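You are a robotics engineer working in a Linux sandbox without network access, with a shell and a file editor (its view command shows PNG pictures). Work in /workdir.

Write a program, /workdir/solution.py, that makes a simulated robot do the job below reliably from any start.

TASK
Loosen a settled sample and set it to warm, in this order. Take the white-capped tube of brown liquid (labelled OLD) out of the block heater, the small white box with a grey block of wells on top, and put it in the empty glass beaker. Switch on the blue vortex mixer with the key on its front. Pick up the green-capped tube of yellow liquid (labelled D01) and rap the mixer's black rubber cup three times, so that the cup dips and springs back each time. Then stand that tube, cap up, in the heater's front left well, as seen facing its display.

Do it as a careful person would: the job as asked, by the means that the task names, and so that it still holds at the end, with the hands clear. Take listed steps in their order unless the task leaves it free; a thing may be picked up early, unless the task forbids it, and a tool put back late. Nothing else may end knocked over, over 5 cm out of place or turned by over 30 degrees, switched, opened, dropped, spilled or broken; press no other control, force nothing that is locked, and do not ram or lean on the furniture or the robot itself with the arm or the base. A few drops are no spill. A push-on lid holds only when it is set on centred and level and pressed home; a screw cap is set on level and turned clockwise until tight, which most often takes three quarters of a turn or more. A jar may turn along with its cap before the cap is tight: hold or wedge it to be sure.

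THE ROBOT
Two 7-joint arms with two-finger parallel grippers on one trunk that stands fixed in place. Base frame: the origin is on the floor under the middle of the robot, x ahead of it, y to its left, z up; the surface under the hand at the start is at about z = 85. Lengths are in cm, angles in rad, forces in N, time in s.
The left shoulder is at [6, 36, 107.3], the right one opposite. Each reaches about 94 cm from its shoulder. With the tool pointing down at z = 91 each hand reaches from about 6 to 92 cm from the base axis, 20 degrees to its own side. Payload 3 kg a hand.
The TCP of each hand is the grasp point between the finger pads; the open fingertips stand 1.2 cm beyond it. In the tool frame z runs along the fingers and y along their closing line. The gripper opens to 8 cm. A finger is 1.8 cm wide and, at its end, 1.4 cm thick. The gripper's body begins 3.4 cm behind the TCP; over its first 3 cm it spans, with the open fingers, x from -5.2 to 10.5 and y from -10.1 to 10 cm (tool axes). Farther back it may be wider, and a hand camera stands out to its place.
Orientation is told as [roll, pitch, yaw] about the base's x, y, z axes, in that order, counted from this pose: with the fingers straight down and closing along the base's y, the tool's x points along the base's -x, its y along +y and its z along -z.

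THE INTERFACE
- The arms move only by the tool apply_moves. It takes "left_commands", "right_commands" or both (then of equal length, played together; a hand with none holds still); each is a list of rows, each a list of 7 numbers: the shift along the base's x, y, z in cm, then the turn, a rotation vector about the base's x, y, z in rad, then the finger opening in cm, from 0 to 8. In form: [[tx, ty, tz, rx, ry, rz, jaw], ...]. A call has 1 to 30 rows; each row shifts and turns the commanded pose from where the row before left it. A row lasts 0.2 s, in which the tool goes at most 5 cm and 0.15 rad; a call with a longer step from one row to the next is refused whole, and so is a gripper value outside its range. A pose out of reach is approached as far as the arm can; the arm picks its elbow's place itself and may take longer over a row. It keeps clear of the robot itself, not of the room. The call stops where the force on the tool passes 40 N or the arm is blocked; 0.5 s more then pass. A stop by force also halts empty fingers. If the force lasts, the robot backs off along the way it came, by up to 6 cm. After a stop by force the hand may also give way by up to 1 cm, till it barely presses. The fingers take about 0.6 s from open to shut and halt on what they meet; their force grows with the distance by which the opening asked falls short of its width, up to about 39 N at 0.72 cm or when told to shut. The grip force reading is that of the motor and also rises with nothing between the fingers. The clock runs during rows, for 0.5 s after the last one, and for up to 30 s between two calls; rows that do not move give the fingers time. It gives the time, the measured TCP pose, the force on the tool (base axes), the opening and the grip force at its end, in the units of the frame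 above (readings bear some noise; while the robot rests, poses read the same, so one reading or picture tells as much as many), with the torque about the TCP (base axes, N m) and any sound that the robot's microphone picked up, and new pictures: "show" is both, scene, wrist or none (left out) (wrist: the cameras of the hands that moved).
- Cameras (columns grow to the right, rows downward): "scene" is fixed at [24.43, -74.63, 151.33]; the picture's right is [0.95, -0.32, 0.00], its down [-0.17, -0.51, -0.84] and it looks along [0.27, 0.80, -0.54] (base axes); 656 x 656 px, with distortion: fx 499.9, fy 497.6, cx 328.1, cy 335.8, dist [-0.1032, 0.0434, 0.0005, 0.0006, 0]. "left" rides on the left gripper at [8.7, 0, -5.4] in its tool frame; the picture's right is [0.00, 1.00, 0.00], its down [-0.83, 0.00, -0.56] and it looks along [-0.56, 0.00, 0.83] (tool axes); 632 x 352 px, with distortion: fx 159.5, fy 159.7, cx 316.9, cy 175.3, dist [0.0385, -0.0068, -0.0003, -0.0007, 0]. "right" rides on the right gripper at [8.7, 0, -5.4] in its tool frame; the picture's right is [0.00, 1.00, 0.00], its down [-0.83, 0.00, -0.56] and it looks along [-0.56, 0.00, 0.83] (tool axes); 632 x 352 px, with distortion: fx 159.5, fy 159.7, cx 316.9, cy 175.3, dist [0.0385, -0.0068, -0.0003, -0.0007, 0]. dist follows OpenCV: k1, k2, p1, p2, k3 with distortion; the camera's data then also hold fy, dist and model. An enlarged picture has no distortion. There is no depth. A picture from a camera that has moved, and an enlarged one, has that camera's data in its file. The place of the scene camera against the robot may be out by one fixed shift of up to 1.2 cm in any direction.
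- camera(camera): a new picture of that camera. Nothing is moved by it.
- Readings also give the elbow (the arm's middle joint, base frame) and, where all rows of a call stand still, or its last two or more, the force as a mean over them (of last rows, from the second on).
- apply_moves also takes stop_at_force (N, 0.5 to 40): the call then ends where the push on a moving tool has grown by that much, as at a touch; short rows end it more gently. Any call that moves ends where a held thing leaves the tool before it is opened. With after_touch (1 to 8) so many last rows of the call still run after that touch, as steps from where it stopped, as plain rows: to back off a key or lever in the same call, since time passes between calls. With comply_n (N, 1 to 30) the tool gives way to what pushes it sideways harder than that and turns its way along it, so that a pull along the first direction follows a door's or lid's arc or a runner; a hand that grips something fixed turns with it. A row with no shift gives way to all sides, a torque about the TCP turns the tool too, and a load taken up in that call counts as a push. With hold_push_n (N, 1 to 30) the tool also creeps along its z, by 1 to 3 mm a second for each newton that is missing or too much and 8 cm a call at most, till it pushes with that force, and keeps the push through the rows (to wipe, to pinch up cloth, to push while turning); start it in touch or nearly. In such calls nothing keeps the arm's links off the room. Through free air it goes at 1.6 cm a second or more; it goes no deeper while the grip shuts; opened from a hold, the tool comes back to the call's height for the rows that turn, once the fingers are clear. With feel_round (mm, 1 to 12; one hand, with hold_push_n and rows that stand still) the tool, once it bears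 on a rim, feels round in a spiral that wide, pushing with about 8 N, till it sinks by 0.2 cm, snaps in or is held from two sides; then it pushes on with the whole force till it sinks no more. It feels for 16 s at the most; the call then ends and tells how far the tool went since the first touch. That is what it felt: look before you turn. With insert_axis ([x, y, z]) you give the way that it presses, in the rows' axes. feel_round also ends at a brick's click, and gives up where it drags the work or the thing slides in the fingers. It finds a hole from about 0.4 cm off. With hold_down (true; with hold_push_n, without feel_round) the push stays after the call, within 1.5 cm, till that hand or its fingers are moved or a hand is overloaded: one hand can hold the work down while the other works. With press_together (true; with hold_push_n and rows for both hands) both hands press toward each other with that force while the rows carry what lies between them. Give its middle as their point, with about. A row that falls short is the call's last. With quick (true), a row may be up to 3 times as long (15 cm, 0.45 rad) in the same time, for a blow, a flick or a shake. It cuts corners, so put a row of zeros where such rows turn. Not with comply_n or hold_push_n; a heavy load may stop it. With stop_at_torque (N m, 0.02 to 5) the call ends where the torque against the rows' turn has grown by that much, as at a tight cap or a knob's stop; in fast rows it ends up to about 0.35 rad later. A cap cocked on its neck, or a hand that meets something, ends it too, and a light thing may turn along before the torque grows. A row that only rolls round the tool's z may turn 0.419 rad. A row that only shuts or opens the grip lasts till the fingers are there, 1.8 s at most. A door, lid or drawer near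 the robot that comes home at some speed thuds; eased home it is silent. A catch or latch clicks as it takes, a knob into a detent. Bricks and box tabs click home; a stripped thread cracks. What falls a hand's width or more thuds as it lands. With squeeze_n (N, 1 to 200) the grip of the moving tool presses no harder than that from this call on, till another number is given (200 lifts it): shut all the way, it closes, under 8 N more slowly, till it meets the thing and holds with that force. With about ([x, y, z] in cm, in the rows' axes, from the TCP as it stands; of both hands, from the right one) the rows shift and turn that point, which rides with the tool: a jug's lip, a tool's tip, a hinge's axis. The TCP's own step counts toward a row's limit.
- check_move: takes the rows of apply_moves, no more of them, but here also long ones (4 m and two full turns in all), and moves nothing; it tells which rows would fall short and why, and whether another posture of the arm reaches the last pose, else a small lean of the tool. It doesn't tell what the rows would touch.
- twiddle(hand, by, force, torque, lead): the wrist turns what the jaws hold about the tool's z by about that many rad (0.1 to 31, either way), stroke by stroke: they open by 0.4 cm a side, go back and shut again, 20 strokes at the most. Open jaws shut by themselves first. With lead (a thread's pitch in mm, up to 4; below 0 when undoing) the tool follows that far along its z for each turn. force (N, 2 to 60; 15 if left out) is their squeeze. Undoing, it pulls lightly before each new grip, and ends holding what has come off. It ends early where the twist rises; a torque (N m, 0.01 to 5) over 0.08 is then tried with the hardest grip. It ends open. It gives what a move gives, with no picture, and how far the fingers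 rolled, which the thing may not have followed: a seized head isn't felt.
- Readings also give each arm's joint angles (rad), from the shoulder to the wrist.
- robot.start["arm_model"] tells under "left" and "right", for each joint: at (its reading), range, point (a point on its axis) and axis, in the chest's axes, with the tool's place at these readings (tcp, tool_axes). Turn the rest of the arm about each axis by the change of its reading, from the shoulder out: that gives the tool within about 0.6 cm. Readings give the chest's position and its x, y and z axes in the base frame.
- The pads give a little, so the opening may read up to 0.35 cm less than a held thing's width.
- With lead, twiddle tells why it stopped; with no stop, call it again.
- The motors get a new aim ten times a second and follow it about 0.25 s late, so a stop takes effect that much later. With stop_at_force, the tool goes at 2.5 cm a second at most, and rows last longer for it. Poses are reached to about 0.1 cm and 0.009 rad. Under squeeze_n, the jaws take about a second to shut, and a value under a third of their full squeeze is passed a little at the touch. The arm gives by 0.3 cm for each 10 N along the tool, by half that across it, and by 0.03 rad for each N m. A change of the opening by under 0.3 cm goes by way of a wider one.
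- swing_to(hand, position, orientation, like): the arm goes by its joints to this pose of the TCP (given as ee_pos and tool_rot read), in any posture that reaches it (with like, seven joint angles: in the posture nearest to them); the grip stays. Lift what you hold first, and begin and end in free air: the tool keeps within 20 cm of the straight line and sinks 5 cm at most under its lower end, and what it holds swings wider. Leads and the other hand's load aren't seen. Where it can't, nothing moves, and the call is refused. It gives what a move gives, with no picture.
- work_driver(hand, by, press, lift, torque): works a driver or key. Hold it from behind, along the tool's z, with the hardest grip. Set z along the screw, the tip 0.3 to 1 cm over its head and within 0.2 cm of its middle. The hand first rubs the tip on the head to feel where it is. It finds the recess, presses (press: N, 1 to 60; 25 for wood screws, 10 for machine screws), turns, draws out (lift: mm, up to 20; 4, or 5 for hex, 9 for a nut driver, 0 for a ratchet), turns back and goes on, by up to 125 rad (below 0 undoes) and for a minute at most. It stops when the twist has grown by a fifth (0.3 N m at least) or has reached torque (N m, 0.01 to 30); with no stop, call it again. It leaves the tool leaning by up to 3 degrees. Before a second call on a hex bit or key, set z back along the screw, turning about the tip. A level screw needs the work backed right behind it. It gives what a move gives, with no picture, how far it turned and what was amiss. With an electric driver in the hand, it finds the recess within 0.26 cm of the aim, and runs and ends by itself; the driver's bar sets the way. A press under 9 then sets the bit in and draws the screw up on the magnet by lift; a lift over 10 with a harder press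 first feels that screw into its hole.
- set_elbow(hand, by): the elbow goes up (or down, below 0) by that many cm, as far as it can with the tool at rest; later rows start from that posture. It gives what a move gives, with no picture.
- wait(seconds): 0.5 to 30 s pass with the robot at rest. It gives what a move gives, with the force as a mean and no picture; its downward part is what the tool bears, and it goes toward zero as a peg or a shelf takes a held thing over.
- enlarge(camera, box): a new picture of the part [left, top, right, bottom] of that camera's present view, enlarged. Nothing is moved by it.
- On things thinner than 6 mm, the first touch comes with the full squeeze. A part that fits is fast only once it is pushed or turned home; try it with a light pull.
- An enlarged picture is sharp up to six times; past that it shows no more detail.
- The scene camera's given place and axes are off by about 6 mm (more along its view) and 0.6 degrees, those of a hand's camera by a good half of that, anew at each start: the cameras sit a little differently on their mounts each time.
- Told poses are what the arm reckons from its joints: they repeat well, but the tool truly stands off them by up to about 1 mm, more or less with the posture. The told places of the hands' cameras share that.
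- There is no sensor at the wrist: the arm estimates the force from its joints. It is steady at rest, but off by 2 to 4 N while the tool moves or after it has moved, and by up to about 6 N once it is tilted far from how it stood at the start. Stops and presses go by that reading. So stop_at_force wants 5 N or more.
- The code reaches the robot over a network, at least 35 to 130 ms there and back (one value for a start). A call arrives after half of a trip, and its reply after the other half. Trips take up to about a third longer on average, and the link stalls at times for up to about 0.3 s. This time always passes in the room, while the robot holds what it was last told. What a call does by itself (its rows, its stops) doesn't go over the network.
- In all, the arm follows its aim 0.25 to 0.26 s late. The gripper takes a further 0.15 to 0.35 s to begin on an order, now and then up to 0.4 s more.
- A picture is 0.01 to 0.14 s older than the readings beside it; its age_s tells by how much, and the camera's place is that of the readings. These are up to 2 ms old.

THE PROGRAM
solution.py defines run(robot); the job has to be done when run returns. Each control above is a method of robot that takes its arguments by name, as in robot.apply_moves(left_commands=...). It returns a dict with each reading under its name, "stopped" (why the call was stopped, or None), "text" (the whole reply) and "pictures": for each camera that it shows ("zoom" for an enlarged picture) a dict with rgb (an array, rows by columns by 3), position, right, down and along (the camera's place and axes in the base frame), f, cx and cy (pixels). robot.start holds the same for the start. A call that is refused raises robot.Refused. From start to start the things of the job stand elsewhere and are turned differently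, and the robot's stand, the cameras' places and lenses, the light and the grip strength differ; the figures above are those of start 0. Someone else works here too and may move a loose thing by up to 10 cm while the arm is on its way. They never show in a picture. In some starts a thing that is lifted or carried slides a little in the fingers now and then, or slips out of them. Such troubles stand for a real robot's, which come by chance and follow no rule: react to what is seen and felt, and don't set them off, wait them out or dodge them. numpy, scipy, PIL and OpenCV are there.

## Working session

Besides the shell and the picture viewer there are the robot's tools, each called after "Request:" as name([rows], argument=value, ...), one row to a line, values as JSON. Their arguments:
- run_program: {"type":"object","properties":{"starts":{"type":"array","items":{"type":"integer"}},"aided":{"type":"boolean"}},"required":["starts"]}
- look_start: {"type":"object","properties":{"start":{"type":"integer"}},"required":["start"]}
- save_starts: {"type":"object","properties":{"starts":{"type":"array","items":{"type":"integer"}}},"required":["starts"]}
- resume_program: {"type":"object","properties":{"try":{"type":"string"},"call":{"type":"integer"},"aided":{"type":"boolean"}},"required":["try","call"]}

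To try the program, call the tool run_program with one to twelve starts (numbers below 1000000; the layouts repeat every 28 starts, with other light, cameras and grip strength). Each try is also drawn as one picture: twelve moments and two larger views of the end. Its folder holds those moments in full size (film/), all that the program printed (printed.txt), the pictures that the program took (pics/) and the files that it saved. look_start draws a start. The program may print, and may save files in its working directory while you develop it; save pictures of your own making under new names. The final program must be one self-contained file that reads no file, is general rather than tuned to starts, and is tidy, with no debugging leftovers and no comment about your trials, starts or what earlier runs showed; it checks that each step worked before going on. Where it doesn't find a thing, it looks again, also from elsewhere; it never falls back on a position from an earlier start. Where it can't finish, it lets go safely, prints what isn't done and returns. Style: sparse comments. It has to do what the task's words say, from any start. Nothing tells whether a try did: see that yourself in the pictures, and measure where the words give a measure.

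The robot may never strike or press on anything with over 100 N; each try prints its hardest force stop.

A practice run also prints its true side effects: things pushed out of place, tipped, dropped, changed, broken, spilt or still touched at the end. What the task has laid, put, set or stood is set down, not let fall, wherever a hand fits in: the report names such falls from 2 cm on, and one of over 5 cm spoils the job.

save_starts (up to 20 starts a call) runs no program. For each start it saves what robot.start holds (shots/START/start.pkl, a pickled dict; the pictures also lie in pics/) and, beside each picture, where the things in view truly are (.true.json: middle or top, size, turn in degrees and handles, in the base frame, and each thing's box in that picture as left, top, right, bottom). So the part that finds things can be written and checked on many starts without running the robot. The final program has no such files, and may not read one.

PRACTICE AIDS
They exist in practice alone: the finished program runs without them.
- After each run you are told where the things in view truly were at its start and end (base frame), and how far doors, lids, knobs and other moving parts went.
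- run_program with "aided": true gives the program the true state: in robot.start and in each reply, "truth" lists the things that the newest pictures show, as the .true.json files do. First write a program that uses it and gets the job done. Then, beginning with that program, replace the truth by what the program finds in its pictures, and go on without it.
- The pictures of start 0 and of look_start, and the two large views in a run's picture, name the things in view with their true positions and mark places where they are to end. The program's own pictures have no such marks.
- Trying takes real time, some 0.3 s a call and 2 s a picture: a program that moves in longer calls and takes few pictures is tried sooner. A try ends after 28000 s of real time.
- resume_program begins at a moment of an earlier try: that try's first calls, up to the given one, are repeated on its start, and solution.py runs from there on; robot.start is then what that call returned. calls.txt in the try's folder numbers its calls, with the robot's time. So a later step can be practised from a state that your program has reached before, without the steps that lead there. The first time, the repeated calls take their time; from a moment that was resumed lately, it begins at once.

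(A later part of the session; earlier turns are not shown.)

Request:
run_program(starts=[1011,1012,1013,1014,1015,1016,1017,1018,1019,1020,1021,1022], aided=true)

```text
start 1011: the program ran to its end; ended at 106 s after 69 calls; force stops 0; side effects: none; picture: runs/016_start1011/film.png
truly, at the start (base frame, cm): waste tube middle [78.0, -22.5, 98.5], turned -90.0 degrees; lab beaker middle [40.7, -16.5, 89.7], turned -93.0 degrees; vortex mixer key middle [70.9, -8.5, 87.6], slid to -0.0 (shut 0.0, open 0.2); test tube middle [46.1, 5.8, 91.2], turned -90.0 degrees; vortex cup middle [78.0, -8.5, 95.5], slid to -0.0 (shut 0.0, open 0.3); front left heater well top [78.0, -22.5, 92.6], turned -90.0 degrees; cell light button middle [60.8, 29.0, 114.0], slid to -0.0 (shut 0.0, open 0.2); tube cap middle [56.0, 10.0, 96.7], turned -118.0 degrees; tube cap middle [60.0, 5.8, 96.7], turned -43.0 degrees; tube cap middle [62.0, 14.1, 96.7], turned -136.0 degrees; tube cap middle [56.0, 16.2, 96.7], turned -140.0 degrees; tube cap middle [78.0, -22.5, 104.0], turned -90.0 degrees; tube cap middle [46.1, 5.8, 96.7], turned -90.0 degrees; bottle cap middle [53.0, -51.0, 97.6], turned -90.0 degrees; heater key middle [66.9, -30.7, 88.8], slid to -0.0 (shut 0.0, open 0.2); empty tube middle [56.0, 10.0, 91.2], turned -118.0 degrees
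truly, at the end (base frame, cm): waste tube middle [40.7, -16.9, 91.3], turned -72.0 degrees; lab beaker middle [40.8, -16.6, 89.7], turned -93.0 degrees; vortex mixer key middle [70.9, -8.5, 87.6], slid to -0.0 (shut 0.0, open 0.2); test tube middle [46.2, 5.8, 91.2], turned -90.0 degrees; vortex cup middle [78.0, -8.5, 95.5], slid to -0.0 (shut 0.0, open 0.3); front left heater well top [78.0, -22.5, 92.6], turned -90.0 degrees; tube cap middle [46.2, 5.7, 96.7], turned -90.0 degrees; tube cap middle [40.7, -16.9, 96.8], turned -72.0 degrees; cell light button middle [60.8, 29.0, 114.0], slid to -0.0 (shut 0.0, open 0.2); tube cap middle [56.0, 10.0, 96.7], turned -118.0 degrees; tube cap middle [60.0, 5.8, 96.7], turned -43.0 degrees; tube cap middle [56.0, 16.2, 96.7], turned -140.0 degrees; empty tube middle [56.0, 10.0, 91.2], turned -118.0 degrees; tube cap middle [62.0, 14.1, 96.7], turned -136.0 degrees; empty tube middle [60.0, 5.8, 91.2], turned -43.0 degrees; empty tube middle [56.0, 16.2, 91.2], turned -140.0 degrees
truly, parts that move: vortex mixer key slides from 0 (shut) to 2 (open) mm: -0 at the start, -0 to -0 on the way, -0 at the end; vortex cup slides from 0 (shut) to 3 (open) mm: -0 at the start, -0 to -0 on the way, -0 at the end; cell light button slides from 0 (shut) to 2 (open) mm: -0 at the start, -0 to -0 on the way, -0 at the end; heater key slides from 0 (shut) to 2 (open) mm: -0 at the start, -0 to -0 on the way, -0 at the end; spray bottle trigger turns from 0 (shut) to 20 (open) degrees: -0 at the start, -0 to -0 on the way, -0 at the end; centrifuge start key slides from 0 (shut) to 2 (open) mm: -0 at the start, -0 to -0 on the way, -0 at the end; centrifuge lid turns from 0 (shut) to 95 (open) degrees: -0 at the start, -0 to -0 on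 the way, -0 at the end; dispenser plunger slides from 0 (shut) to 28 (open) mm: -0 at the start, -0 to -0 on the way, -0 at the end
DROP D01 grasp [ 46.   6. 107.]
not done: ['rap the cup three times', 'stand D01 in the front left well']

start 1012: the program ran to its end; ended at 57 s after 43 calls; force stops 0; side effects: none; picture: runs/016_start1012/film.png
truly, at the start (base frame, cm): waste tube middle [78.0, -22.5, 98.5], turned -90.0 degrees; lab beaker middle [54.8, -38.7, 89.7], turned -23.0 degrees; vortex mixer key middle [70.9, -8.5, 87.6], slid to -0.0 (shut 0.0, open 0.2); test tube middle [46.1, 5.8, 91.2], turned -90.0 degrees; vortex cup middle [78.0, -8.5, 95.5], slid to -0.0 (shut 0.0, open 0.3); front left heater well top [78.0, -22.5, 92.6], turned -90.0 degrees; cell light button middle [60.8, 29.0, 114.0], slid to -0.0 (shut 0.0, open 0.2); tube cap middle [62.0, 14.1, 96.7], turned -136.0 degrees; tube cap middle [60.0, 5.8, 96.7], turned -43.0 degrees; tube cap middle [56.0, 16.2, 96.7], turned -140.0 degrees; tube cap middle [56.0, 10.0, 96.7], turned -118.0 degrees; bottle cap middle [53.0, -51.0, 97.6], turned -90.0 degrees; spray bottle trigger middle [48.3, -62.0, 107.5], turned to -0.0 degrees (shut 0.0, open 20.0); balance tube middle [62.0, 14.1, 91.2], turned -136.0 degrees; empty tube middle [60.0, 5.8, 91.2], turned -43.0 degrees; empty tube middle [56.0, 16.2, 91.2], turned -140.0 degrees
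truly, at the end (base frame, cm): waste tube middle [59.5, -35.6, 90.9], turned -133.0 degrees; lab beaker middle [54.8, -38.7, 89.7], turned -23.0 degrees; vortex mixer key middle [70.9, -8.5, 87.6], slid to -0.0 (shut 0.0, open 0.2); test tube middle [46.1, 5.8, 91.2], turned -90.0 degrees; vortex cup middle [78.0, -8.5, 95.5], slid to -0.0 (shut 0.0, open 0.3); front left heater well top [78.0, -22.5, 92.6], turned -90.0 degrees; tube cap middle [46.1, 5.8, 96.7], turned -90.0 degrees; cell light button middle [60.8, 29.0, 114.0], slid to -0.0 (shut 0.0, open 0.2); tube cap middle [56.0, 10.0, 96.7], turned -118.0 degrees; tube cap middle [60.0, 5.8, 96.7], turned -43.0 degrees; tube cap middle [56.0, 16.2, 96.7], turned -140.0 degrees; empty tube middle [56.0, 10.0, 91.2], turned -118.0 degrees; tube cap middle [62.0, 14.1, 96.7], turned -136.0 degrees; empty tube middle [60.0, 5.8, 91.2], turned -43.0 degrees; empty tube middle [56.0, 16.2, 91.2], turned -140.0 degrees; test-tube rack middle [57.0, 11.0, 88.5], turned -90.0 degrees
truly, parts that move: vortex mixer key slides from 0 (shut) to 2 (open) mm: -0 at the start, -0 to -0 on the way, -0 at the end; vortex cup slides from 0 (shut) to 3 (open) mm: -0 at the start, -0 to -0 on the way, -0 at the end; cell light button slides from 0 (shut) to 2 (open) mm: -0 at the start, -0 to -0 on the way, -0 at the end; spray bottle trigger turns from 0 (shut) to 20 (open) degrees: -0 at the start, -0 to -0 on the way, -0 at the end; centrifuge start key slides from 0 (shut) to 2 (open) mm: -0 at the start, -0 to -0 on the way, -0 at the end; centrifuge lid turns from 0 (shut) to 95 (open) degrees: -0 at the start, -0 to -0 on the way, -0 at the end; centrifuge stop key slides from 0 (shut) to 2 (open) mm: -0 at the start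, -0 to -0 on the way, -0 at the end; heater key slides from 0 (shut) to 2 (open) mm: -0 at the start, -0 to -0 on the way, -0 at the end
DROP OLD travel [ 59. -36. 107.]
not done: ['put the OLD tube in the beaker', 'switch on the mixer', 'rap the cup three times', 'stand D01 in the front left well']

start 1013: the program ran to its end; ended at 49 s after 42 calls; force stops 0; side effects: none; picture: runs/016_start1013/film.png
truly, at the start (base frame, cm): waste tube middle [78.0, -22.5, 98.5], turned -90.0 degrees; lab beaker middle [53.8, -5.0, 89.7], turned 113.0 degrees; vortex mixer key middle [70.9, -8.5, 87.6], slid to -0.0 (shut 0.0, open 0.2); test tube middle [46.1, 5.8, 91.2], turned -90.0 degrees; vortex cup middle [78.0, -8.5, 95.5], slid to -0.0 (shut 0.0, open 0.3); front left heater well top [78.0, -22.5, 92.6], turned -90.0 degrees; cell light button middle [60.9, 29.0, 114.0], slid to -0.0 (shut 0.0, open 0.2); tube cap middle [56.0, 16.2, 96.7], turned -140.0 degrees; tube cap middle [56.0, 9.9, 96.7], turned -118.0 degrees; tube cap middle [62.0, 14.1, 96.7], turned -136.0 degrees; tube cap middle [60.0, 5.8, 96.7], turned -43.0 degrees; tube cap middle [46.1, 5.8, 96.7], turned -90.0 degrees; empty tube middle [56.0, 16.2, 91.2], turned -140.0 degrees; empty tube middle [56.0, 9.9, 91.2], turned -118.0 degrees; balance tube middle [62.0, 14.1, 91.2], turned -136.0 degrees; empty tube middle [60.0, 5.8, 91.2], turned -43.0 degrees
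truly, at the end (base frame, cm): waste tube middle [77.9, -22.4, 98.5], turned -88.0 degrees; lab beaker middle [53.8, -5.0, 89.7], turned 113.0 degrees; vortex mixer key middle [70.9, -8.5, 87.6], slid to -0.0 (shut 0.0, open 0.2); test tube middle [46.1, 5.8, 91.2], turned -90.0 degrees; vortex cup middle [78.0, -8.5, 95.5], slid to -0.0 (shut 0.0, open 0.3); front left heater well top [78.0, -22.5, 92.6], turned -90.0 degrees; tube cap middle [46.1, 5.8, 96.7], turned -90.0 degrees; cell light button middle [60.9, 29.0, 114.0], slid to -0.0 (shut 0.0, open 0.2); tube cap middle [56.0, 9.9, 96.7], turned -118.0 degrees; tube cap middle [60.0, 5.8, 96.7], turned -43.0 degrees; tube cap middle [56.0, 16.2, 96.7], turned -140.0 degrees; empty tube middle [56.0, 9.9, 91.2], turned -118.0 degrees; tube cap middle [62.0, 14.1, 96.7], turned -136.0 degrees; empty tube middle [60.0, 5.8, 91.2], turned -43.0 degrees; empty tube middle [56.0, 16.2, 91.2], turned -140.0 degrees; test-tube rack middle [57.0, 11.0, 88.5], turned -90.0 degrees
truly, parts that move: vortex mixer key slides from 0 (shut) to 2 (open) mm: -0 at the start, -0 to -0 on the way, -0 at the end; vortex cup slides from 0 (shut) to 3 (open) mm: -0 at the start, -0 to -0 on the way, -0 at the end; cell light button slides from 0 (shut) to 2 (open) mm: -0 at the start, -0 to -0 on the way, -0 at the end; heater key slides from 0 (shut) to 2 (open) mm: -0 at the start, -0 to -0 on the way, -0 at the end; spray bottle trigger turns from 0 (shut) to 20 (open) degrees: -0 at the start, -0 to -0 on the way, -0 at the end; centrifuge start key slides from 0 (shut) to 2 (open) mm: -0 at the start, -0 to -0 on the way, -0 at the end; centrifuge lid turns from 0 (shut) to 95 (open) degrees: -0 at the start, -0 to -0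 on the way, -0 at the end; dispenser plunger slides from 0 (shut) to 28 (open) mm: -0 at the start, -0 to -0 on the way, -0 at the end
DROP OLD grasp [ 78. -23. 108.]
not done: ['put the OLD tube in the beaker', 'switch on the mixer', 'rap the cup three times', 'stand D01 in the front left well']

start 1014: the program ran to its end; ended at 53 s after 43 calls; force stops 0; side effects: none; picture: runs/016_start1014/film.png
truly, at the start (base frame, cm): waste tube middle [78.0, -22.5, 98.5], turned -90.0 degrees; lab beaker middle [50.1, -4.1, 89.7], turned 82.0 degrees; vortex mixer key middle [70.9, -8.5, 87.6], slid to -0.0 (shut 0.0, open 0.2); test tube middle [46.1, 5.8, 91.2], turned -90.0 degrees; vortex cup middle [78.0, -8.5, 95.5], slid to -0.0 (shut 0.0, open 0.3); front left heater well top [78.0, -22.5, 92.6], turned -90.0 degrees; cell light button middle [60.9, 29.0, 114.0], slid to -0.0 (shut 0.0, open 0.2); tube cap middle [56.0, 16.2, 96.7], turned -140.0 degrees; tube cap middle [56.0, 9.9, 96.7], turned -118.0 degrees; tube cap middle [46.1, 5.8, 96.7], turned -90.0 degrees; tube cap middle [62.0, 14.1, 96.7], turned -136.0 degrees; tube cap middle [60.0, 5.8, 96.7], turned -43.0 degrees; empty tube middle [56.0, 16.2, 91.2], turned -140.0 degrees; empty tube middle [56.0, 9.9, 91.2], turned -118.0 degrees; tube cap middle [78.0, -22.5, 104.0], turned -90.0 degrees; balance tube middle [62.0, 14.1, 91.2], turned -136.0 degrees
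truly, at the end (base frame, cm): waste tube middle [59.2, -10.1, 90.9], turned -73.0 degrees; lab beaker middle [50.1, -4.1, 89.7], turned 82.0 degrees; vortex mixer key middle [70.9, -8.5, 87.6], slid to -0.0 (shut 0.0, open 0.2); test tube middle [46.1, 5.8, 91.2], turned -90.0 degrees; vortex cup middle [78.0, -8.5, 95.5], slid to -0.0 (shut 0.0, open 0.3); front left heater well top [78.0, -22.5, 92.6], turned -90.0 degrees; tube cap middle [46.1, 5.8, 96.7], turned -90.0 degrees; tube cap middle [59.2, -10.1, 96.4], turned -73.0 degrees; cell light button middle [60.9, 29.0, 114.0], slid to -0.0 (shut 0.0, open 0.2); tube cap middle [56.0, 9.9, 96.7], turned -118.0 degrees; tube cap middle [60.0, 5.8, 96.7], turned -43.0 degrees; tube cap middle [56.0, 16.2, 96.7], turned -140.0 degrees; empty tube middle [56.0, 9.9, 91.2], turned -118.0 degrees; tube cap middle [62.0, 14.1, 96.7], turned -136.0 degrees; empty tube middle [60.0, 5.8, 91.2], turned -43.0 degrees; empty tube middle [56.0, 16.2, 91.2], turned -140.0 degrees
truly, parts that move: vortex mixer key slides from 0 (shut) to 2 (open) mm: -0 at the start, -0 to -0 on the way, -0 at the end; vortex cup slides from 0 (shut) to 3 (open) mm: -0 at the start, -0 to -0 on the way, -0 at the end; cell light button slides from 0 (shut) to 2 (open) mm: -0 at the start, -0 to -0 on the way, -0 at the end; heater key slides from 0 (shut) to 2 (open) mm: -0 at the start, -0 to -0 on the way, -0 at the end; spray bottle trigger turns from 0 (shut) to 20 (open) degrees: -0 at the start, -0 to -0 on the way, -0 at the end; centrifuge start key slides from 0 (shut) to 2 (open) mm: -0 at the start, -0 to -0 on the way, -0 at the end; centrifuge lid turns from 0 (shut) to 95 (open) degrees: -0 at the start, -0 to -0 on the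 way, -0 at the end; dispenser plunger slides from 0 (shut) to 28 (open) mm: -0 at the start, -0 to -0 on the way, -0 at the end
DROP OLD travel [ 59. -10. 107.]
not done: ['put the OLD tube in the beaker', 'switch on the mixer', 'rap the cup three times', 'stand D01 in the front left well']

start 1015: the program ran to its end; ended at 109 s after 85 calls; force stops 0; side effects: none; picture: runs/016_start1015/film.png
truly, at the start (base frame, cm): waste tube middle [78.0, -22.5, 98.5], turned -90.0 degrees; lab beaker middle [51.4, -41.1, 89.7], turned -39.0 degrees; vortex mixer key middle [70.9, -8.5, 87.6], slid to -0.0 (shut 0.0, open 0.2); test tube middle [46.1, 5.8, 91.2], turned -90.0 degrees; vortex cup middle [78.0, -8.5, 95.5], slid to -0.0 (shut 0.0, open 0.3); front left heater well top [78.0, -22.5, 92.6], turned -90.0 degrees; bottle cap middle [53.0, -51.0, 97.6], turned -90.0 degrees; tube cap middle [46.1, 5.8, 96.7], turned -90.0 degrees; spray bottle trigger middle [48.3, -62.0, 107.5], turned to -0.0 degrees (shut 0.0, open 20.0); waste bottle middle [53.0, -51.0, 91.7], turned -90.0 degrees; centrifuge start key middle [62.8, -54.5, 94.0], slid to -0.0 (shut 0.0, open 0.2); tube cap middle [56.0, 10.0, 96.7], turned -118.0 degrees; heater key middle [66.9, -30.7, 88.8], slid to -0.0 (shut 0.0, open 0.2); tube cap middle [78.0, -22.5, 104.0], turned -90.0 degrees; tube cap middle [56.0, 16.2, 96.7], turned -140.0 degrees; centrifuge lid middle [77.8, -51.0, 102.8], turned to -0.0 degrees (shut 0.0, open 95.0)
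truly, at the end (base frame, cm): waste tube middle [51.8, -41.5, 91.3], turned -149.0 degrees; lab beaker middle [51.4, -41.1, 89.7], turned -39.0 degrees; vortex mixer key middle [70.9, -8.5, 87.6], slid to -0.0 (shut 0.0, open 0.2); test tube middle [78.0, -22.5, 98.5], turned -126.0 degrees; vortex cup middle [78.0, -8.5, 95.5], slid to -0.0 (shut 0.0, open 0.3); front left heater well top [78.0, -22.5, 92.6], turned -90.0 degrees; spray bottle trigger middle [48.3, -62.0, 107.5], turned to -0.0 degrees (shut 0.0, open 20.0); cell light button middle [60.8, 29.0, 114.0], slid to -0.0 (shut 0.0, open 0.2); tube cap middle [51.8, -41.5, 96.8], turned -149.0 degrees; bottle cap middle [53.0, -51.0, 97.6], turned -90.0 degrees; sponge middle [31.5, -49.5, 86.6]; waste bottle middle [53.0, -51.0, 91.7], turned -90.0 degrees; spray bottle middle [52.0, -62.0, 98.5], turned 0.0 degrees; tube cap middle [56.0, 16.2, 96.7], turned -140.0 degrees; stirring rod middle [30.5, -20.0, 85.3], turned -84.0 degrees
truly, parts that move: vortex mixer key slides from 0 (shut) to 2 (open) mm: -0 at the start, -0 to -0 on the way, -0 at the end; vortex cup slides from 0 (shut) to 3 (open) mm: -0 at the start, -0 to -0 on the way, -0 at the end; spray bottle trigger turns from 0 (shut) to 20 (open) degrees: -0 at the start, -0 to -0 on the way, -0 at the end; centrifuge start key slides from 0 (shut) to 2 (open) mm: -0 at the start, -0 to -0 on the way, -0 at the end; heater key slides from 0 (shut) to 2 (open) mm: -0 at the start, -0 to -0 on the way, -0 at the end; centrifuge lid turns from 0 (shut) to 95 (open) degrees: -0 at the start, -0 to -0 on the way, -0 at the end; centrifuge stop key slides from 0 (shut) to 2 (open) mm: -0 at the start, -0 to -0 on the way, -0 at the end; cell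 light button slides from 0 (shut) to 2 (open) mm: -0 at the start, -0 to -0 on the way, -0 at the end
DROP OLD travel [ 59. -36. 107.]
not done: []

start 1016: the program ran to its end; ended at 102 s after 71 calls; force stops 0; side effects: tube d01 was dropped, not set down; picture: runs/016_start1016/film.png
truly, at the start (base frame, cm): waste tube middle [78.0, -27.5, 98.5], turned -90.0 degrees; lab beaker middle [52.2, -34.4, 89.7], turned -118.0 degrees; vortex mixer key middle [70.9, -13.5, 87.6], slid to -0.0 (shut 0.0, open 0.2); test tube middle [46.1, 0.8, 91.2], turned -90.0 degrees; vortex cup middle [78.0, -13.5, 95.5], slid to -0.0 (shut 0.0, open 0.3); front left heater well top [78.0, -27.5, 92.6], turned -90.0 degrees; cell light button middle [60.9, 24.0, 114.0], slid to -0.0 (shut 0.0, open 0.2); tube cap middle [46.1, 0.8, 96.7], turned -90.0 degrees; tube cap middle [56.0, 4.9, 96.7], turned -118.0 degrees; tube cap middle [56.0, 11.2, 96.7], turned -140.0 degrees; tube cap middle [60.0, 0.8, 96.7], turned -43.0 degrees; tube cap middle [62.0, 9.1, 96.7], turned -136.0 degrees; empty tube middle [56.0, 4.9, 91.2], turned -118.0 degrees; empty tube middle [56.0, 11.2, 91.2], turned -140.0 degrees; empty tube middle [60.0, 0.8, 91.2], turned -43.0 degrees; balance tube middle [62.0, 9.1, 91.2], turned -136.0 degrees
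truly, at the end (base frame, cm): waste tube middle [52.2, -34.6, 91.3], turned -95.0 degrees; lab beaker middle [52.2, -34.4, 89.7], turned -118.0 degrees; vortex mixer key middle [70.9, -13.5, 87.6], slid to -0.0 (shut 0.0, open 0.2); test tube middle [62.1, -6.3, 90.9], turned -103.0 degrees; vortex cup middle [78.0, -13.5, 95.5], slid to -0.0 (shut 0.0, open 0.3); front left heater well top [78.0, -27.5, 92.6], turned -90.0 degrees; tube cap middle [56.0, 4.9, 96.7], turned -118.0 degrees; tube cap middle [60.0, 0.8, 96.7], turned -43.0 degrees; tube cap middle [62.1, -6.3, 96.4], turned -103.0 degrees; tube cap middle [56.0, 11.2, 96.7], turned -140.0 degrees; cell light button middle [60.9, 24.0, 114.0], slid to -0.0 (shut 0.0, open 0.2); tube cap middle [62.0, 9.1, 96.7], turned -136.0 degrees; empty tube middle [56.0, 4.9, 91.2], turned -118.0 degrees; empty tube middle [60.0, 0.8, 91.2], turned -43.0 degrees; empty tube middle [56.0, 11.2, 91.2], turned -140.0 degrees; test-tube rack middle [57.0, 6.0, 88.5], turned -90.0 degrees
truly, parts that move: vortex mixer key slides from 0 (shut) to 2 (open) mm: -0 at the start, -0 to -0 on the way, -0 at the end; vortex cup slides from 0 (shut) to 3 (open) mm: -0 at the start, -0 to -0 on the way, -0 at the end; cell light button slides from 0 (shut) to 2 (open) mm: -0 at the start, -0 to -0 on the way, -0 at the end; spray bottle trigger turns from 0 (shut) to 20 (open) degrees: -0 at the start, -0 to -0 on the way, -0 at the end; heater key slides from 0 (shut) to 2 (open) mm: -0 at the start, -0 to -0 on the way, -0 at the end; centrifuge start key slides from 0 (shut) to 2 (open) mm: -0 at the start, -0 to -0 on the way, -0 at the end; centrifuge lid turns from 0 (shut) to 95 (open) degrees: -0 at the start, -0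 to -0 on the way, -0 at the end; dispenser plunger slides from 0 (shut) to 28 (open) mm: -0 at the start, -0 to -0 on the way, -0 at the end
DROP D01 travel [ 62.  -6. 108.]
not done: ['rap the cup three times', 'stand D01 in the front left well']

start 1017: the program ran to its end; ended at 54 s after 42 calls; force stops 0; side effects: none; picture: runs/016_start1017/film.png
truly, at the start (base frame, cm): waste tube middle [78.0, -22.5, 98.5], turned -90.0 degrees; lab beaker middle [41.5, -36.5, 89.7], turned 19.0 degrees; vortex mixer key middle [70.9, -8.5, 87.6], slid to -0.0 (shut 0.0, open 0.2); test tube middle [46.1, 5.8, 91.2], turned -90.0 degrees; vortex cup middle [78.0, -8.5, 95.5], slid to -0.0 (shut 0.0, open 0.3); front left heater well top [78.0, -22.5, 92.6], turned -90.0 degrees; cell light button middle [60.8, 29.0, 114.0], slid to -0.0 (shut 0.0, open 0.2); tube cap middle [60.0, 5.8, 96.7], turned -43.0 degrees; tube cap middle [56.0, 10.0, 96.7], turned -118.0 degrees; tube cap middle [62.0, 14.1, 96.7], turned -136.0 degrees; tube cap middle [56.0, 16.2, 96.7], turned -140.0 degrees; bottle cap middle [53.0, -51.0, 97.6], turned -90.0 degrees; spray bottle trigger middle [48.3, -62.0, 107.5], turned to -0.0 degrees (shut 0.0, open 20.0); tube cap middle [46.1, 5.8, 96.7], turned -90.0 degrees; empty tube middle [60.0, 5.8, 91.2], turned -43.0 degrees; empty tube middle [56.0, 10.0, 91.2], turned -118.0 degrees
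truly, at the end (base frame, cm): waste tube middle [77.9, -22.4, 98.5], turned -92.0 degrees; lab beaker middle [41.5, -36.5, 89.7], turned 19.0 degrees; vortex mixer key middle [70.9, -8.5, 87.6], slid to -0.0 (shut 0.0, open 0.2); test tube middle [46.1, 5.8, 91.2], turned -90.0 degrees; vortex cup middle [78.0, -8.5, 95.5], slid to -0.0 (shut 0.0, open 0.3); front left heater well top [78.0, -22.5, 92.6], turned -90.0 degrees; tube cap middle [46.1, 5.8, 96.7], turned -90.0 degrees; cell light button middle [60.8, 29.0, 114.0], slid to -0.0 (shut 0.0, open 0.2); tube cap middle [56.0, 10.0, 96.7], turned -118.0 degrees; tube cap middle [60.0, 5.8, 96.7], turned -43.0 degrees; tube cap middle [56.0, 16.2, 96.7], turned -140.0 degrees; empty tube middle [56.0, 10.0, 91.2], turned -118.0 degrees; tube cap middle [62.0, 14.1, 96.7], turned -136.0 degrees; empty tube middle [60.0, 5.8, 91.2], turned -43.0 degrees; empty tube middle [56.0, 16.2, 91.2], turned -140.0 degrees; test-tube rack middle [57.0, 11.0, 88.5], turned -90.0 degrees
truly, parts that move: vortex mixer key slides from 0 (shut) to 2 (open) mm: -0 at the start, -0 to -0 on the way, -0 at the end; vortex cup slides from 0 (shut) to 3 (open) mm: -0 at the start, -0 to -0 on the way, -0 at the end; cell light button slides from 0 (shut) to 2 (open) mm: -0 at the start, -0 to -0 on the way, -0 at the end; spray bottle trigger turns from 0 (shut) to 20 (open) degrees: -0 at the start, -0 to -0 on the way, -0 at the end; centrifuge start key slides from 0 (shut) to 2 (open) mm: -0 at the start, -0 to -0 on the way, -0 at the end; centrifuge lid turns from 0 (shut) to 95 (open) degrees: -0 at the start, -0 to -0 on the way, -0 at the end; centrifuge stop key slides from 0 (shut) to 2 (open) mm: -0 at the start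, -0 to -0 on the way, -0 at the end; heater key slides from 0 (shut) to 2 (open) mm: -0 at the start, -0 to -0 on the way, -0 at the end
DROP OLD grasp [ 78. -23. 108.]
not done: ['put the OLD tube in the beaker', 'switch on the mixer', 'rap the cup three times', 'stand D01 in the front left well']

start 1018: the program ran to its end; ended at 55 s after 43 calls; force stops 0; side effects: none; picture: runs/016_start1018/film.png
truly, at the start (base frame, cm): waste tube middle [83.0, -17.5, 98.5], turned -90.0 degrees; lab beaker middle [51.1, -25.1, 89.7], turned -155.0 degrees; vortex mixer key middle [75.9, -3.5, 87.6], slid to -0.0 (shut 0.0, open 0.2); test tube middle [51.1, 10.8, 91.2], turned -90.0 degrees; vortex cup middle [83.0, -3.5, 95.5], slid to -0.0 (shut 0.0, open 0.3); front left heater well top [83.0, -17.5, 92.6], turned -90.0 degrees; tube cap middle [51.1, 10.8, 96.7], turned -90.0 degrees; cell light button middle [65.9, 34.0, 114.0], slid to -0.0 (shut 0.0, open 0.2); tube cap middle [61.0, 21.2, 96.7], turned -140.0 degrees; tube cap middle [61.0, 14.9, 96.7], turned -118.0 degrees; tube cap middle [67.0, 19.1, 96.7], turned -136.0 degrees; tube cap middle [65.0, 10.8, 96.7], turned -43.0 degrees; empty tube middle [61.0, 21.2, 91.2], turned -140.0 degrees; empty tube middle [61.0, 14.9, 91.2], turned -118.0 degrees; balance tube middle [67.0, 19.1, 91.2], turned -136.0 degrees; empty tube middle [65.0, 10.8, 91.2], turned -43.0 degrees
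truly, at the end (base frame, cm): waste tube middle [69.3, -15.2, 85.9], turned -179.0 degrees; lab beaker middle [51.1, -25.1, 89.7], turned -155.0 degrees; vortex mixer key middle [75.9, -3.5, 87.6], slid to -0.0 (shut 0.0, open 0.2); test tube middle [51.1, 10.8, 91.2], turned -90.0 degrees; vortex cup middle [83.0, -3.5, 95.5], slid to -0.0 (shut 0.0, open 0.3); front left heater well top [83.0, -17.5, 92.6], turned -90.0 degrees; tube cap middle [51.1, 10.8, 96.7], turned -90.0 degrees; cell light button middle [65.9, 34.0, 114.0], slid to -0.0 (shut 0.0, open 0.2); tube cap middle [61.0, 14.9, 96.7], turned -118.0 degrees; tube cap middle [65.0, 10.8, 96.7], turned -43.0 degrees; stirring rod middle [35.5, -15.0, 85.3], turned -84.0 degrees; tube cap middle [61.0, 21.2, 96.7], turned -140.0 degrees; empty tube middle [61.0, 14.9, 91.2], turned -118.0 degrees; empty tube middle [65.0, 10.8, 91.2], turned -43.0 degrees; tube cap middle [67.0, 19.1, 96.7], turned -136.0 degrees
truly, parts that move: vortex mixer key slides from 0 (shut) to 2 (open) mm: -0 at the start, -0 to -0 on the way, -0 at the end; vortex cup slides from 0 (shut) to 3 (open) mm: -0 at the start, -0 to -0 on the way, -0 at the end; cell light button slides from 0 (shut) to 2 (open) mm: -0 at the start, -0 to -0 on the way, -0 at the end; spray bottle trigger turns from 0 (shut) to 20 (open) degrees: -0 at the start, -0 to -0 on the way, -0 at the end; heater key slides from 0 (shut) to 2 (open) mm: -0 at the start, -0 to -0 on the way, -0 at the end; centrifuge start key slides from 0 (shut) to 2 (open) mm: -0 at the start, -0 to -0 on the way, -0 at the end; centrifuge lid turns from 0 (shut) to 95 (open) degrees: -0 at the start, -0 to -0 on the way, -0 at the end; centrifuge stop key slides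 from 0 (shut) to 2 (open) mm: -0 at the start, -0 to -0 on the way, -0 at the end
DROP OLD travel [ 70. -21. 108.]
not done: ['put the OLD tube in the beaker', 'switch on the mixer', 'rap the cup three times', 'stand D01 in the front left well']

start 1019: the program ran to its end; ended at 56 s after 42 calls; force stops 0; side effects: none; picture: runs/016_start1019/film.png
truly, at the start (base frame, cm): waste tube middle [78.0, -12.5, 98.5], turned -90.0 degrees; lab beaker middle [52.3, -19.2, 89.7], turned 60.0 degrees; vortex mixer key middle [70.9, 1.5, 87.6], slid to -0.0 (shut 0.0, open 0.2); test tube middle [46.1, 15.8, 91.2], turned -90.0 degrees; vortex cup middle [78.0, 1.5, 95.5], slid to -0.0 (shut 0.0, open 0.3); front left heater well top [78.0, -12.5, 92.6], turned -90.0 degrees; cell light button middle [60.8, 39.0, 114.0], slid to -0.0 (shut 0.0, open 0.2); stem thermometer middle [82.9, -19.5, 101.4], turned -90.0 degrees; tube cap middle [78.0, -12.5, 104.0], turned -90.0 degrees; centrifuge lid middle [77.8, -41.0, 102.8], turned to -0.0 degrees (shut 0.0, open 95.0); bottle cap middle [53.0, -41.0, 97.6], turned -90.0 degrees; tube cap middle [56.0, 20.0, 96.7], turned -118.0 degrees; tube cap middle [46.1, 15.8, 96.7], turned -90.0 degrees; dummy tube middle [82.6, -19.5, 98.5], turned -90.0 degrees; tube cap middle [56.0, 26.2, 96.7], turned -140.0 degrees; tube cap middle [60.0, 15.8, 96.7], turned -43.0 degrees
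truly, at the end (base frame, cm): waste tube middle [59.6, -13.1, 85.9], turned -91.0 degrees; lab beaker middle [52.3, -19.2, 89.7], turned 60.0 degrees; vortex mixer key middle [70.9, 1.5, 87.6], slid to -0.0 (shut 0.0, open 0.2); test tube middle [46.1, 15.8, 91.2], turned -90.0 degrees; vortex cup middle [78.0, 1.5, 95.5], slid to -0.0 (shut 0.0, open 0.3); front left heater well top [78.0, -12.5, 92.6], turned -90.0 degrees; cell light button middle [60.8, 39.0, 114.0], slid to -0.0 (shut 0.0, open 0.2); tube cap middle [46.1, 15.8, 96.7], turned -90.0 degrees; tube cap middle [60.0, 15.8, 96.7], turned -43.0 degrees; tube cap middle [56.0, 20.0, 96.7], turned -118.0 degrees; tube cap middle [56.0, 26.2, 96.7], turned -140.0 degrees; tube cap middle [54.1, -12.9, 86.1], turned -91.0 degrees; stirring rod middle [30.5, -10.0, 85.3], turned -84.0 degrees; empty tube middle [60.0, 15.8, 91.2], turned -43.0 degrees; empty tube middle [56.0, 20.0, 91.2], turned -118.0 degrees; empty tube middle [56.0, 26.2, 91.2], turned -140.0 degrees
truly, parts that move: vortex mixer key slides from 0 (shut) to 2 (open) mm: -0 at the start, -0 to -0 on the way, -0 at the end; vortex cup slides from 0 (shut) to 3 (open) mm: -0 at the start, -0 to -0 on the way, -0 at the end; cell light button slides from 0 (shut) to 2 (open) mm: -0 at the start, -0 to -0 on the way, -0 at the end; centrifuge lid turns from 0 (shut) to 95 (open) degrees: -0 at the start, -0 to -0 on the way, -0 at the end; centrifuge start key slides from 0 (shut) to 2 (open) mm: -0 at the start, -0 to -0 on the way, -0 at the end; heater key slides from 0 (shut) to 2 (open) mm: -0 at the start, -0 to -0 on the way, -0 at the end; spray bottle trigger turns from 0 (shut) to 20 (open) degrees: -0 at the start, -0 to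 -0 on the way, -0 at the end; centrifuge stop key slides from 0 (shut) to 2 (open) mm: -0 at the start, -0 to -0 on the way, -0 at the end
DROP OLD travel [ 66. -13. 112.]
not done: ['put the OLD tube in the beaker', 'switch on the mixer', 'rap the cup three times', 'stand D01 in the front left well']

start 1020: the program ran to its end; ended at 48 s after 42 calls; force stops 0; side effects: none; picture: runs/016_start1020/film.png
truly, at the start (base frame, cm): waste tube middle [78.0, -22.5, 98.5], turned -90.0 degrees; lab beaker middle [51.0, -31.9, 89.7], turned -158.0 degrees; vortex mixer key middle [70.9, -8.5, 87.6], slid to -0.0 (shut 0.0, open 0.2); test tube middle [46.1, 5.8, 91.2], turned -90.0 degrees; vortex cup middle [78.0, -8.5, 95.5], slid to -0.0 (shut 0.0, open 0.3); front left heater well top [78.0, -22.5, 92.6], turned -90.0 degrees; cell light button middle [60.8, 29.0, 114.0], slid to -0.0 (shut 0.0, open 0.2); bottle cap middle [53.0, -51.0, 97.6], turned -90.0 degrees; tube cap middle [56.0, 10.0, 96.7], turned -118.0 degrees; tube cap middle [62.0, 14.1, 96.7], turned -136.0 degrees; tube cap middle [60.0, 5.8, 96.7], turned -43.0 degrees; tube cap middle [56.0, 16.2, 96.7], turned -140.0 degrees; spray bottle trigger middle [48.3, -62.0, 107.5], turned to -0.0 degrees (shut 0.0, open 20.0); tube cap middle [78.0, -22.5, 104.0], turned -90.0 degrees; centrifuge start key middle [62.8, -54.5, 94.0], slid to -0.0 (shut 0.0, open 0.2); centrifuge lid middle [77.8, -51.0, 102.8], turned to -0.0 degrees (shut 0.0, open 95.0)
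truly, at the end (base frame, cm): waste tube middle [77.9, -22.6, 98.5], turned -106.0 degrees; lab beaker middle [51.0, -31.9, 89.7], turned -158.0 degrees; vortex mixer key middle [70.9, -8.5, 87.6], slid to -0.0 (shut 0.0, open 0.2); test tube middle [46.1, 5.8, 91.2], turned -90.0 degrees; vortex cup middle [78.0, -8.5, 95.5], slid to -0.0 (shut 0.0, open 0.3); front left heater well top [78.0, -22.5, 92.6], turned -90.0 degrees; tube cap middle [46.1, 5.8, 96.7], turned -90.0 degrees; cell light button middle [60.8, 29.0, 114.0], slid to -0.0 (shut 0.0, open 0.2); tube cap middle [56.0, 10.0, 96.7], turned -118.0 degrees; tube cap middle [60.0, 5.8, 96.7], turned -43.0 degrees; tube cap middle [56.0, 16.2, 96.7], turned -140.0 degrees; empty tube middle [56.0, 10.0, 91.2], turned -118.0 degrees; tube cap middle [62.0, 14.1, 96.7], turned -136.0 degrees; empty tube middle [60.0, 5.8, 91.2], turned -43.0 degrees; empty tube middle [56.0, 16.2, 91.2], turned -140.0 degrees; test-tube rack middle [57.0, 11.0, 88.5], turned -90.0 degrees
truly, parts that move: vortex mixer key slides from 0 (shut) to 2 (open) mm: -0 at the start, -0 to -0 on the way, -0 at the end; vortex cup slides from 0 (shut) to 3 (open) mm: -0 at the start, -0 to -0 on the way, -0 at the end; cell light button slides from 0 (shut) to 2 (open) mm: -0 at the start, -0 to -0 on the way, -0 at the end; spray bottle trigger turns from 0 (shut) to 20 (open) degrees: -0 at the start, -0 to -0 on the way, -0 at the end; centrifuge start key slides from 0 (shut) to 2 (open) mm: -0 at the start, -0 to -0 on the way, -0 at the end; centrifuge lid turns from 0 (shut) to 95 (open) degrees: -0 at the start, -0 to -0 on the way, -0 at the end; heater key slides from 0 (shut) to 2 (open) mm: -0 at the start, -0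 to -0 on the way, -0 at the end; centrifuge stop key slides from 0 (shut) to 2 (open) mm: -0 at the start, -0 to -0 on the way, -0 at the end
DROP OLD grasp [ 78. -23. 107.]
not done: ['put the OLD tube in the beaker', 'switch on the mixer', 'rap the cup three times', 'stand D01 in the front left well']

start 1021: the program ran to its end; ended at 106 s after 70 calls; force stops 0; side effects: tube d01 was dropped, not set down; picture: runs/016_start1021/film.png
truly, at the start (base frame, cm): waste tube middle [78.0, -12.5, 98.5], turned -90.0 degrees; lab beaker middle [53.6, -15.5, 89.7], turned -4.0 degrees; vortex mixer key middle [70.9, 1.5, 87.6], slid to -0.0 (shut 0.0, open 0.2); test tube middle [46.1, 15.8, 91.2], turned -90.0 degrees; vortex cup middle [78.0, 1.5, 95.5], slid to -0.0 (shut 0.0, open 0.3); front left heater well top [78.0, -12.5, 92.6], turned -90.0 degrees; cell light button middle [60.9, 39.0, 114.0], slid to -0.0 (shut 0.0, open 0.2); tube cap middle [56.0, 26.2, 96.7], turned -140.0 degrees; tube cap middle [56.0, 19.9, 96.7], turned -118.0 degrees; tube cap middle [62.0, 24.1, 96.7], turned -136.0 degrees; tube cap middle [60.0, 15.8, 96.7], turned -43.0 degrees; tube cap middle [46.1, 15.8, 96.7], turned -90.0 degrees; empty tube middle [56.0, 26.2, 91.2], turned -140.0 degrees; empty tube middle [56.0, 19.9, 91.2], turned -118.0 degrees; balance tube middle [62.0, 24.1, 91.2], turned -136.0 degrees; empty tube middle [60.0, 15.8, 91.2], turned -43.0 degrees
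truly, at the end (base frame, cm): waste tube middle [53.7, -15.2, 91.3], turned -85.0 degrees; lab beaker middle [53.6, -15.4, 89.7], turned -4.0 degrees; vortex mixer key middle [70.9, 1.5, 87.6], slid to -0.0 (shut 0.0, open 0.2); test tube middle [59.3, 9.8, 90.9], turned -100.0 degrees; vortex cup middle [78.0, 1.5, 95.5], slid to -0.0 (shut 0.0, open 0.3); front left heater well top [78.0, -12.5, 92.6], turned -90.0 degrees; tube cap middle [53.7, -15.2, 96.8], turned -85.0 degrees; cell light button middle [60.9, 39.0, 114.0], slid to -0.0 (shut 0.0, open 0.2); tube cap middle [59.3, 9.8, 96.4], turned -100.0 degrees; tube cap middle [60.0, 15.8, 96.7], turned -43.0 degrees; tube cap middle [56.0, 19.9, 96.7], turned -118.0 degrees; tube cap middle [56.0, 26.2, 96.7], turned -140.0 degrees; stirring rod middle [30.5, -10.0, 85.3], turned -84.0 degrees; empty tube middle [60.0, 15.8, 91.2], turned -43.0 degrees; empty tube middle [56.0, 19.9, 91.2], turned -118.0 degrees; empty tube middle [56.0, 26.2, 91.2], turned -140.0 degrees
truly, parts that move: vortex mixer key slides from 0 (shut) to 2 (open) mm: -0 at the start, -0 to -0 on the way, -0 at the end; vortex cup slides from 0 (shut) to 3 (open) mm: -0 at the start, -0 to -0 on the way, -0 at the end; cell light button slides from 0 (shut) to 2 (open) mm: -0 at the start, -0 to -0 on the way, -0 at the end; spray bottle trigger turns from 0 (shut) to 20 (open) degrees: -0 at the start, -0 to -0 on the way, -0 at the end; centrifuge start key slides from 0 (shut) to 2 (open) mm: -0 at the start, -0 to -0 on the way, -0 at the end; heater key slides from 0 (shut) to 2 (open) mm: -0 at the start, -0 to -0 on the way, -0 at the end; centrifuge stop key slides from 0 (shut) to 2 (open) mm: -0 at the start, -0 to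 -0 on the way, -0 at the end; centrifuge lid turns from 0 (shut) to 95 (open) degrees: -0 at the start, -0 to -0 on the way, -0 at the end
DROP D01 travel [ 59.  10. 108.]
not done: ['rap the cup three times', 'stand D01 in the front left well']

start 1022: the program ran to its end; ended at 116 s after 81 calls; force stops 0; side effects: tube d01 was dropped, not set down; picture: runs/016_start1022/film.png
truly, at the start (base frame, cm): waste tube middle [78.0, -22.5, 98.5], turned -90.0 degrees; lab beaker middle [47.0, -41.6, 89.7], turned 106.0 degrees; vortex mixer key middle [70.9, -8.5, 87.6], slid to -0.0 (shut 0.0, open 0.2); test tube middle [46.1, 5.8, 91.2], turned -90.0 degrees; vortex cup middle [78.0, -8.5, 95.5], slid to -0.0 (shut 0.0, open 0.3); front left heater well top [78.0, -22.5, 92.6], turned -90.0 degrees; cell light button middle [60.8, 29.0, 114.0], slid to -0.0 (shut 0.0, open 0.2); tube cap middle [62.0, 14.1, 96.7], turned -136.0 degrees; tube cap middle [60.0, 5.8, 96.7], turned -43.0 degrees; tube cap middle [56.0, 10.0, 96.7], turned -118.0 degrees; tube cap middle [56.0, 16.2, 96.7], turned -140.0 degrees; tube cap middle [46.1, 5.8, 96.7], turned -90.0 degrees; balance tube middle [62.0, 14.1, 91.2], turned -136.0 degrees; empty tube middle [60.0, 5.8, 91.2], turned -43.0 degrees; empty tube middle [56.0, 10.0, 91.2], turned -118.0 degrees; bottle cap middle [53.0, -51.0, 97.6], turned -90.0 degrees
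truly, at the end (base frame, cm): waste tube middle [47.2, -41.5, 91.3], turned -119.0 degrees; lab beaker middle [47.1, -41.6, 89.7], turned 106.0 degrees; vortex mixer key middle [70.9, -8.5, 87.6], slid to -0.0 (shut 0.0, open 0.2); test tube middle [77.6, -17.0, 90.9], turned -122.0 degrees; vortex cup middle [78.0, -8.5, 95.5], slid to -0.0 (shut 0.0, open 0.3); front left heater well top [78.0, -22.5, 92.6], turned -90.0 degrees; cell light button middle [60.8, 29.0, 114.0], slid to -0.0 (shut 0.0, open 0.2); tube cap middle [56.0, 10.0, 96.7], turned -118.0 degrees; tube cap middle [60.0, 5.8, 96.7], turned -43.0 degrees; tube cap middle [56.0, 16.2, 96.7], turned -140.0 degrees; empty tube middle [56.0, 10.0, 91.2], turned -118.0 degrees; tube cap middle [62.0, 14.1, 96.7], turned -136.0 degrees; empty tube middle [60.0, 5.8, 91.2], turned -43.0 degrees; empty tube middle [56.0, 16.2, 91.2], turned -140.0 degrees; test-tube rack middle [57.0, 11.0, 88.5], turned -90.0 degrees; balance tube middle [62.0, 14.1, 91.2], turned -136.0 degrees
truly, parts that move: vortex mixer key slides from 0 (shut) to 2 (open) mm: -0 at the start, -0 to -0 on the way, -0 at the end; vortex cup slides from 0 (shut) to 3 (open) mm: -0 at the start, -0 to -0 on the way, -0 at the end; cell light button slides from 0 (shut) to 2 (open) mm: -0 at the start, -0 to -0 on the way, -0 at the end; spray bottle trigger turns from 0 (shut) to 20 (open) degrees: -0 at the start, -0 to -0 on the way, -0 at the end; heater key slides from 0 (shut) to 2 (open) mm: -0 at the start, -0 to -0 on the way, -0 at the end; centrifuge start key slides from 0 (shut) to 2 (open) mm: -0 at the start, -0 to -0 on the way, -0 at the end; centrifuge lid turns from 0 (shut) to 95 (open) degrees: -0 at the start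, -0 to -0 on the way, -0 at the end; dispenser plunger slides from 0 (shut) to 28 (open) mm: -0 at the start, -0 to -0 on the way, -0 at the end
DROP D01 travel [ 78. -17. 109.]
not done: ['stand D01 in the front left well']
```

```bash
cd /workdir; ls; ls dev runs | head -150; wc -l dev/p*.py; cat dev/build.sh
```

```text
dev
pics
runs
shots
solution.py
start0
dev:
base0.py
build.sh
cal.py
dbg.py
drop.py
drop_look.py
e1.py
e2.py
e3.py
e4.py
e5.py
ev.py
ev2.py
ev3.py
flip.py
full.py
lib.py
m.png
m0.png
m1.png
m2.png
meas.py
mont.py
off.py
p1_core.py
p2_find.py
p3_plan.py
p4_job.bak1
p4_job.py
rep.py
seek.py
sl.py
t.py
t2.py
tab.py
v1.py
v2.py
v3.py
v4.py
v5.py
v6.py
v7.py
viz.py

runs:
003_start0
004_start0
005_start0
006_start1
007_start1
008_start0
009_start0
010_start0
011_start20
011_start21
011_start24
011_start4
011_start5
011_start7
012_start20
012_start21
012_start24
012_start4
012_start5
012_start7
013_start20
013_start24
013_start30
013_start31
013_start34
013_start36
013_start42
013_start7
014_start101
014_start202
014_start24
014_start30
014_start303
014_start404
014_start505
014_start606
014_start7
014_start707
015_start1001
015_start1002
015_start1003
015_start1004
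015_start1005
015_start1006
015_start1007
015_start1008
015_start1009
015_start1010
016_start1011
016_start1012
016_start1013
016_start1014
016_start1015
016_start1016
016_start1017
016_start1018
016_start1019
016_start1020
016_start1021
016_start1022
  174 dev/p1_core.py
  311 dev/p2_find.py
  227 dev/p3_plan.py
  401 dev/p4_job.py
 1113 total
cd /workdir/dev; cat p1_core.py p2_find.py p3_plan.py p4_job.py > full.py
if [ "$1" = final ]; then cp full.py ../solution.py; else cat full.py dbg.py $1 > ../solution.py; fi
python3 -m pyflakes full.py 2>/dev/null; python3 -c "import full"
```

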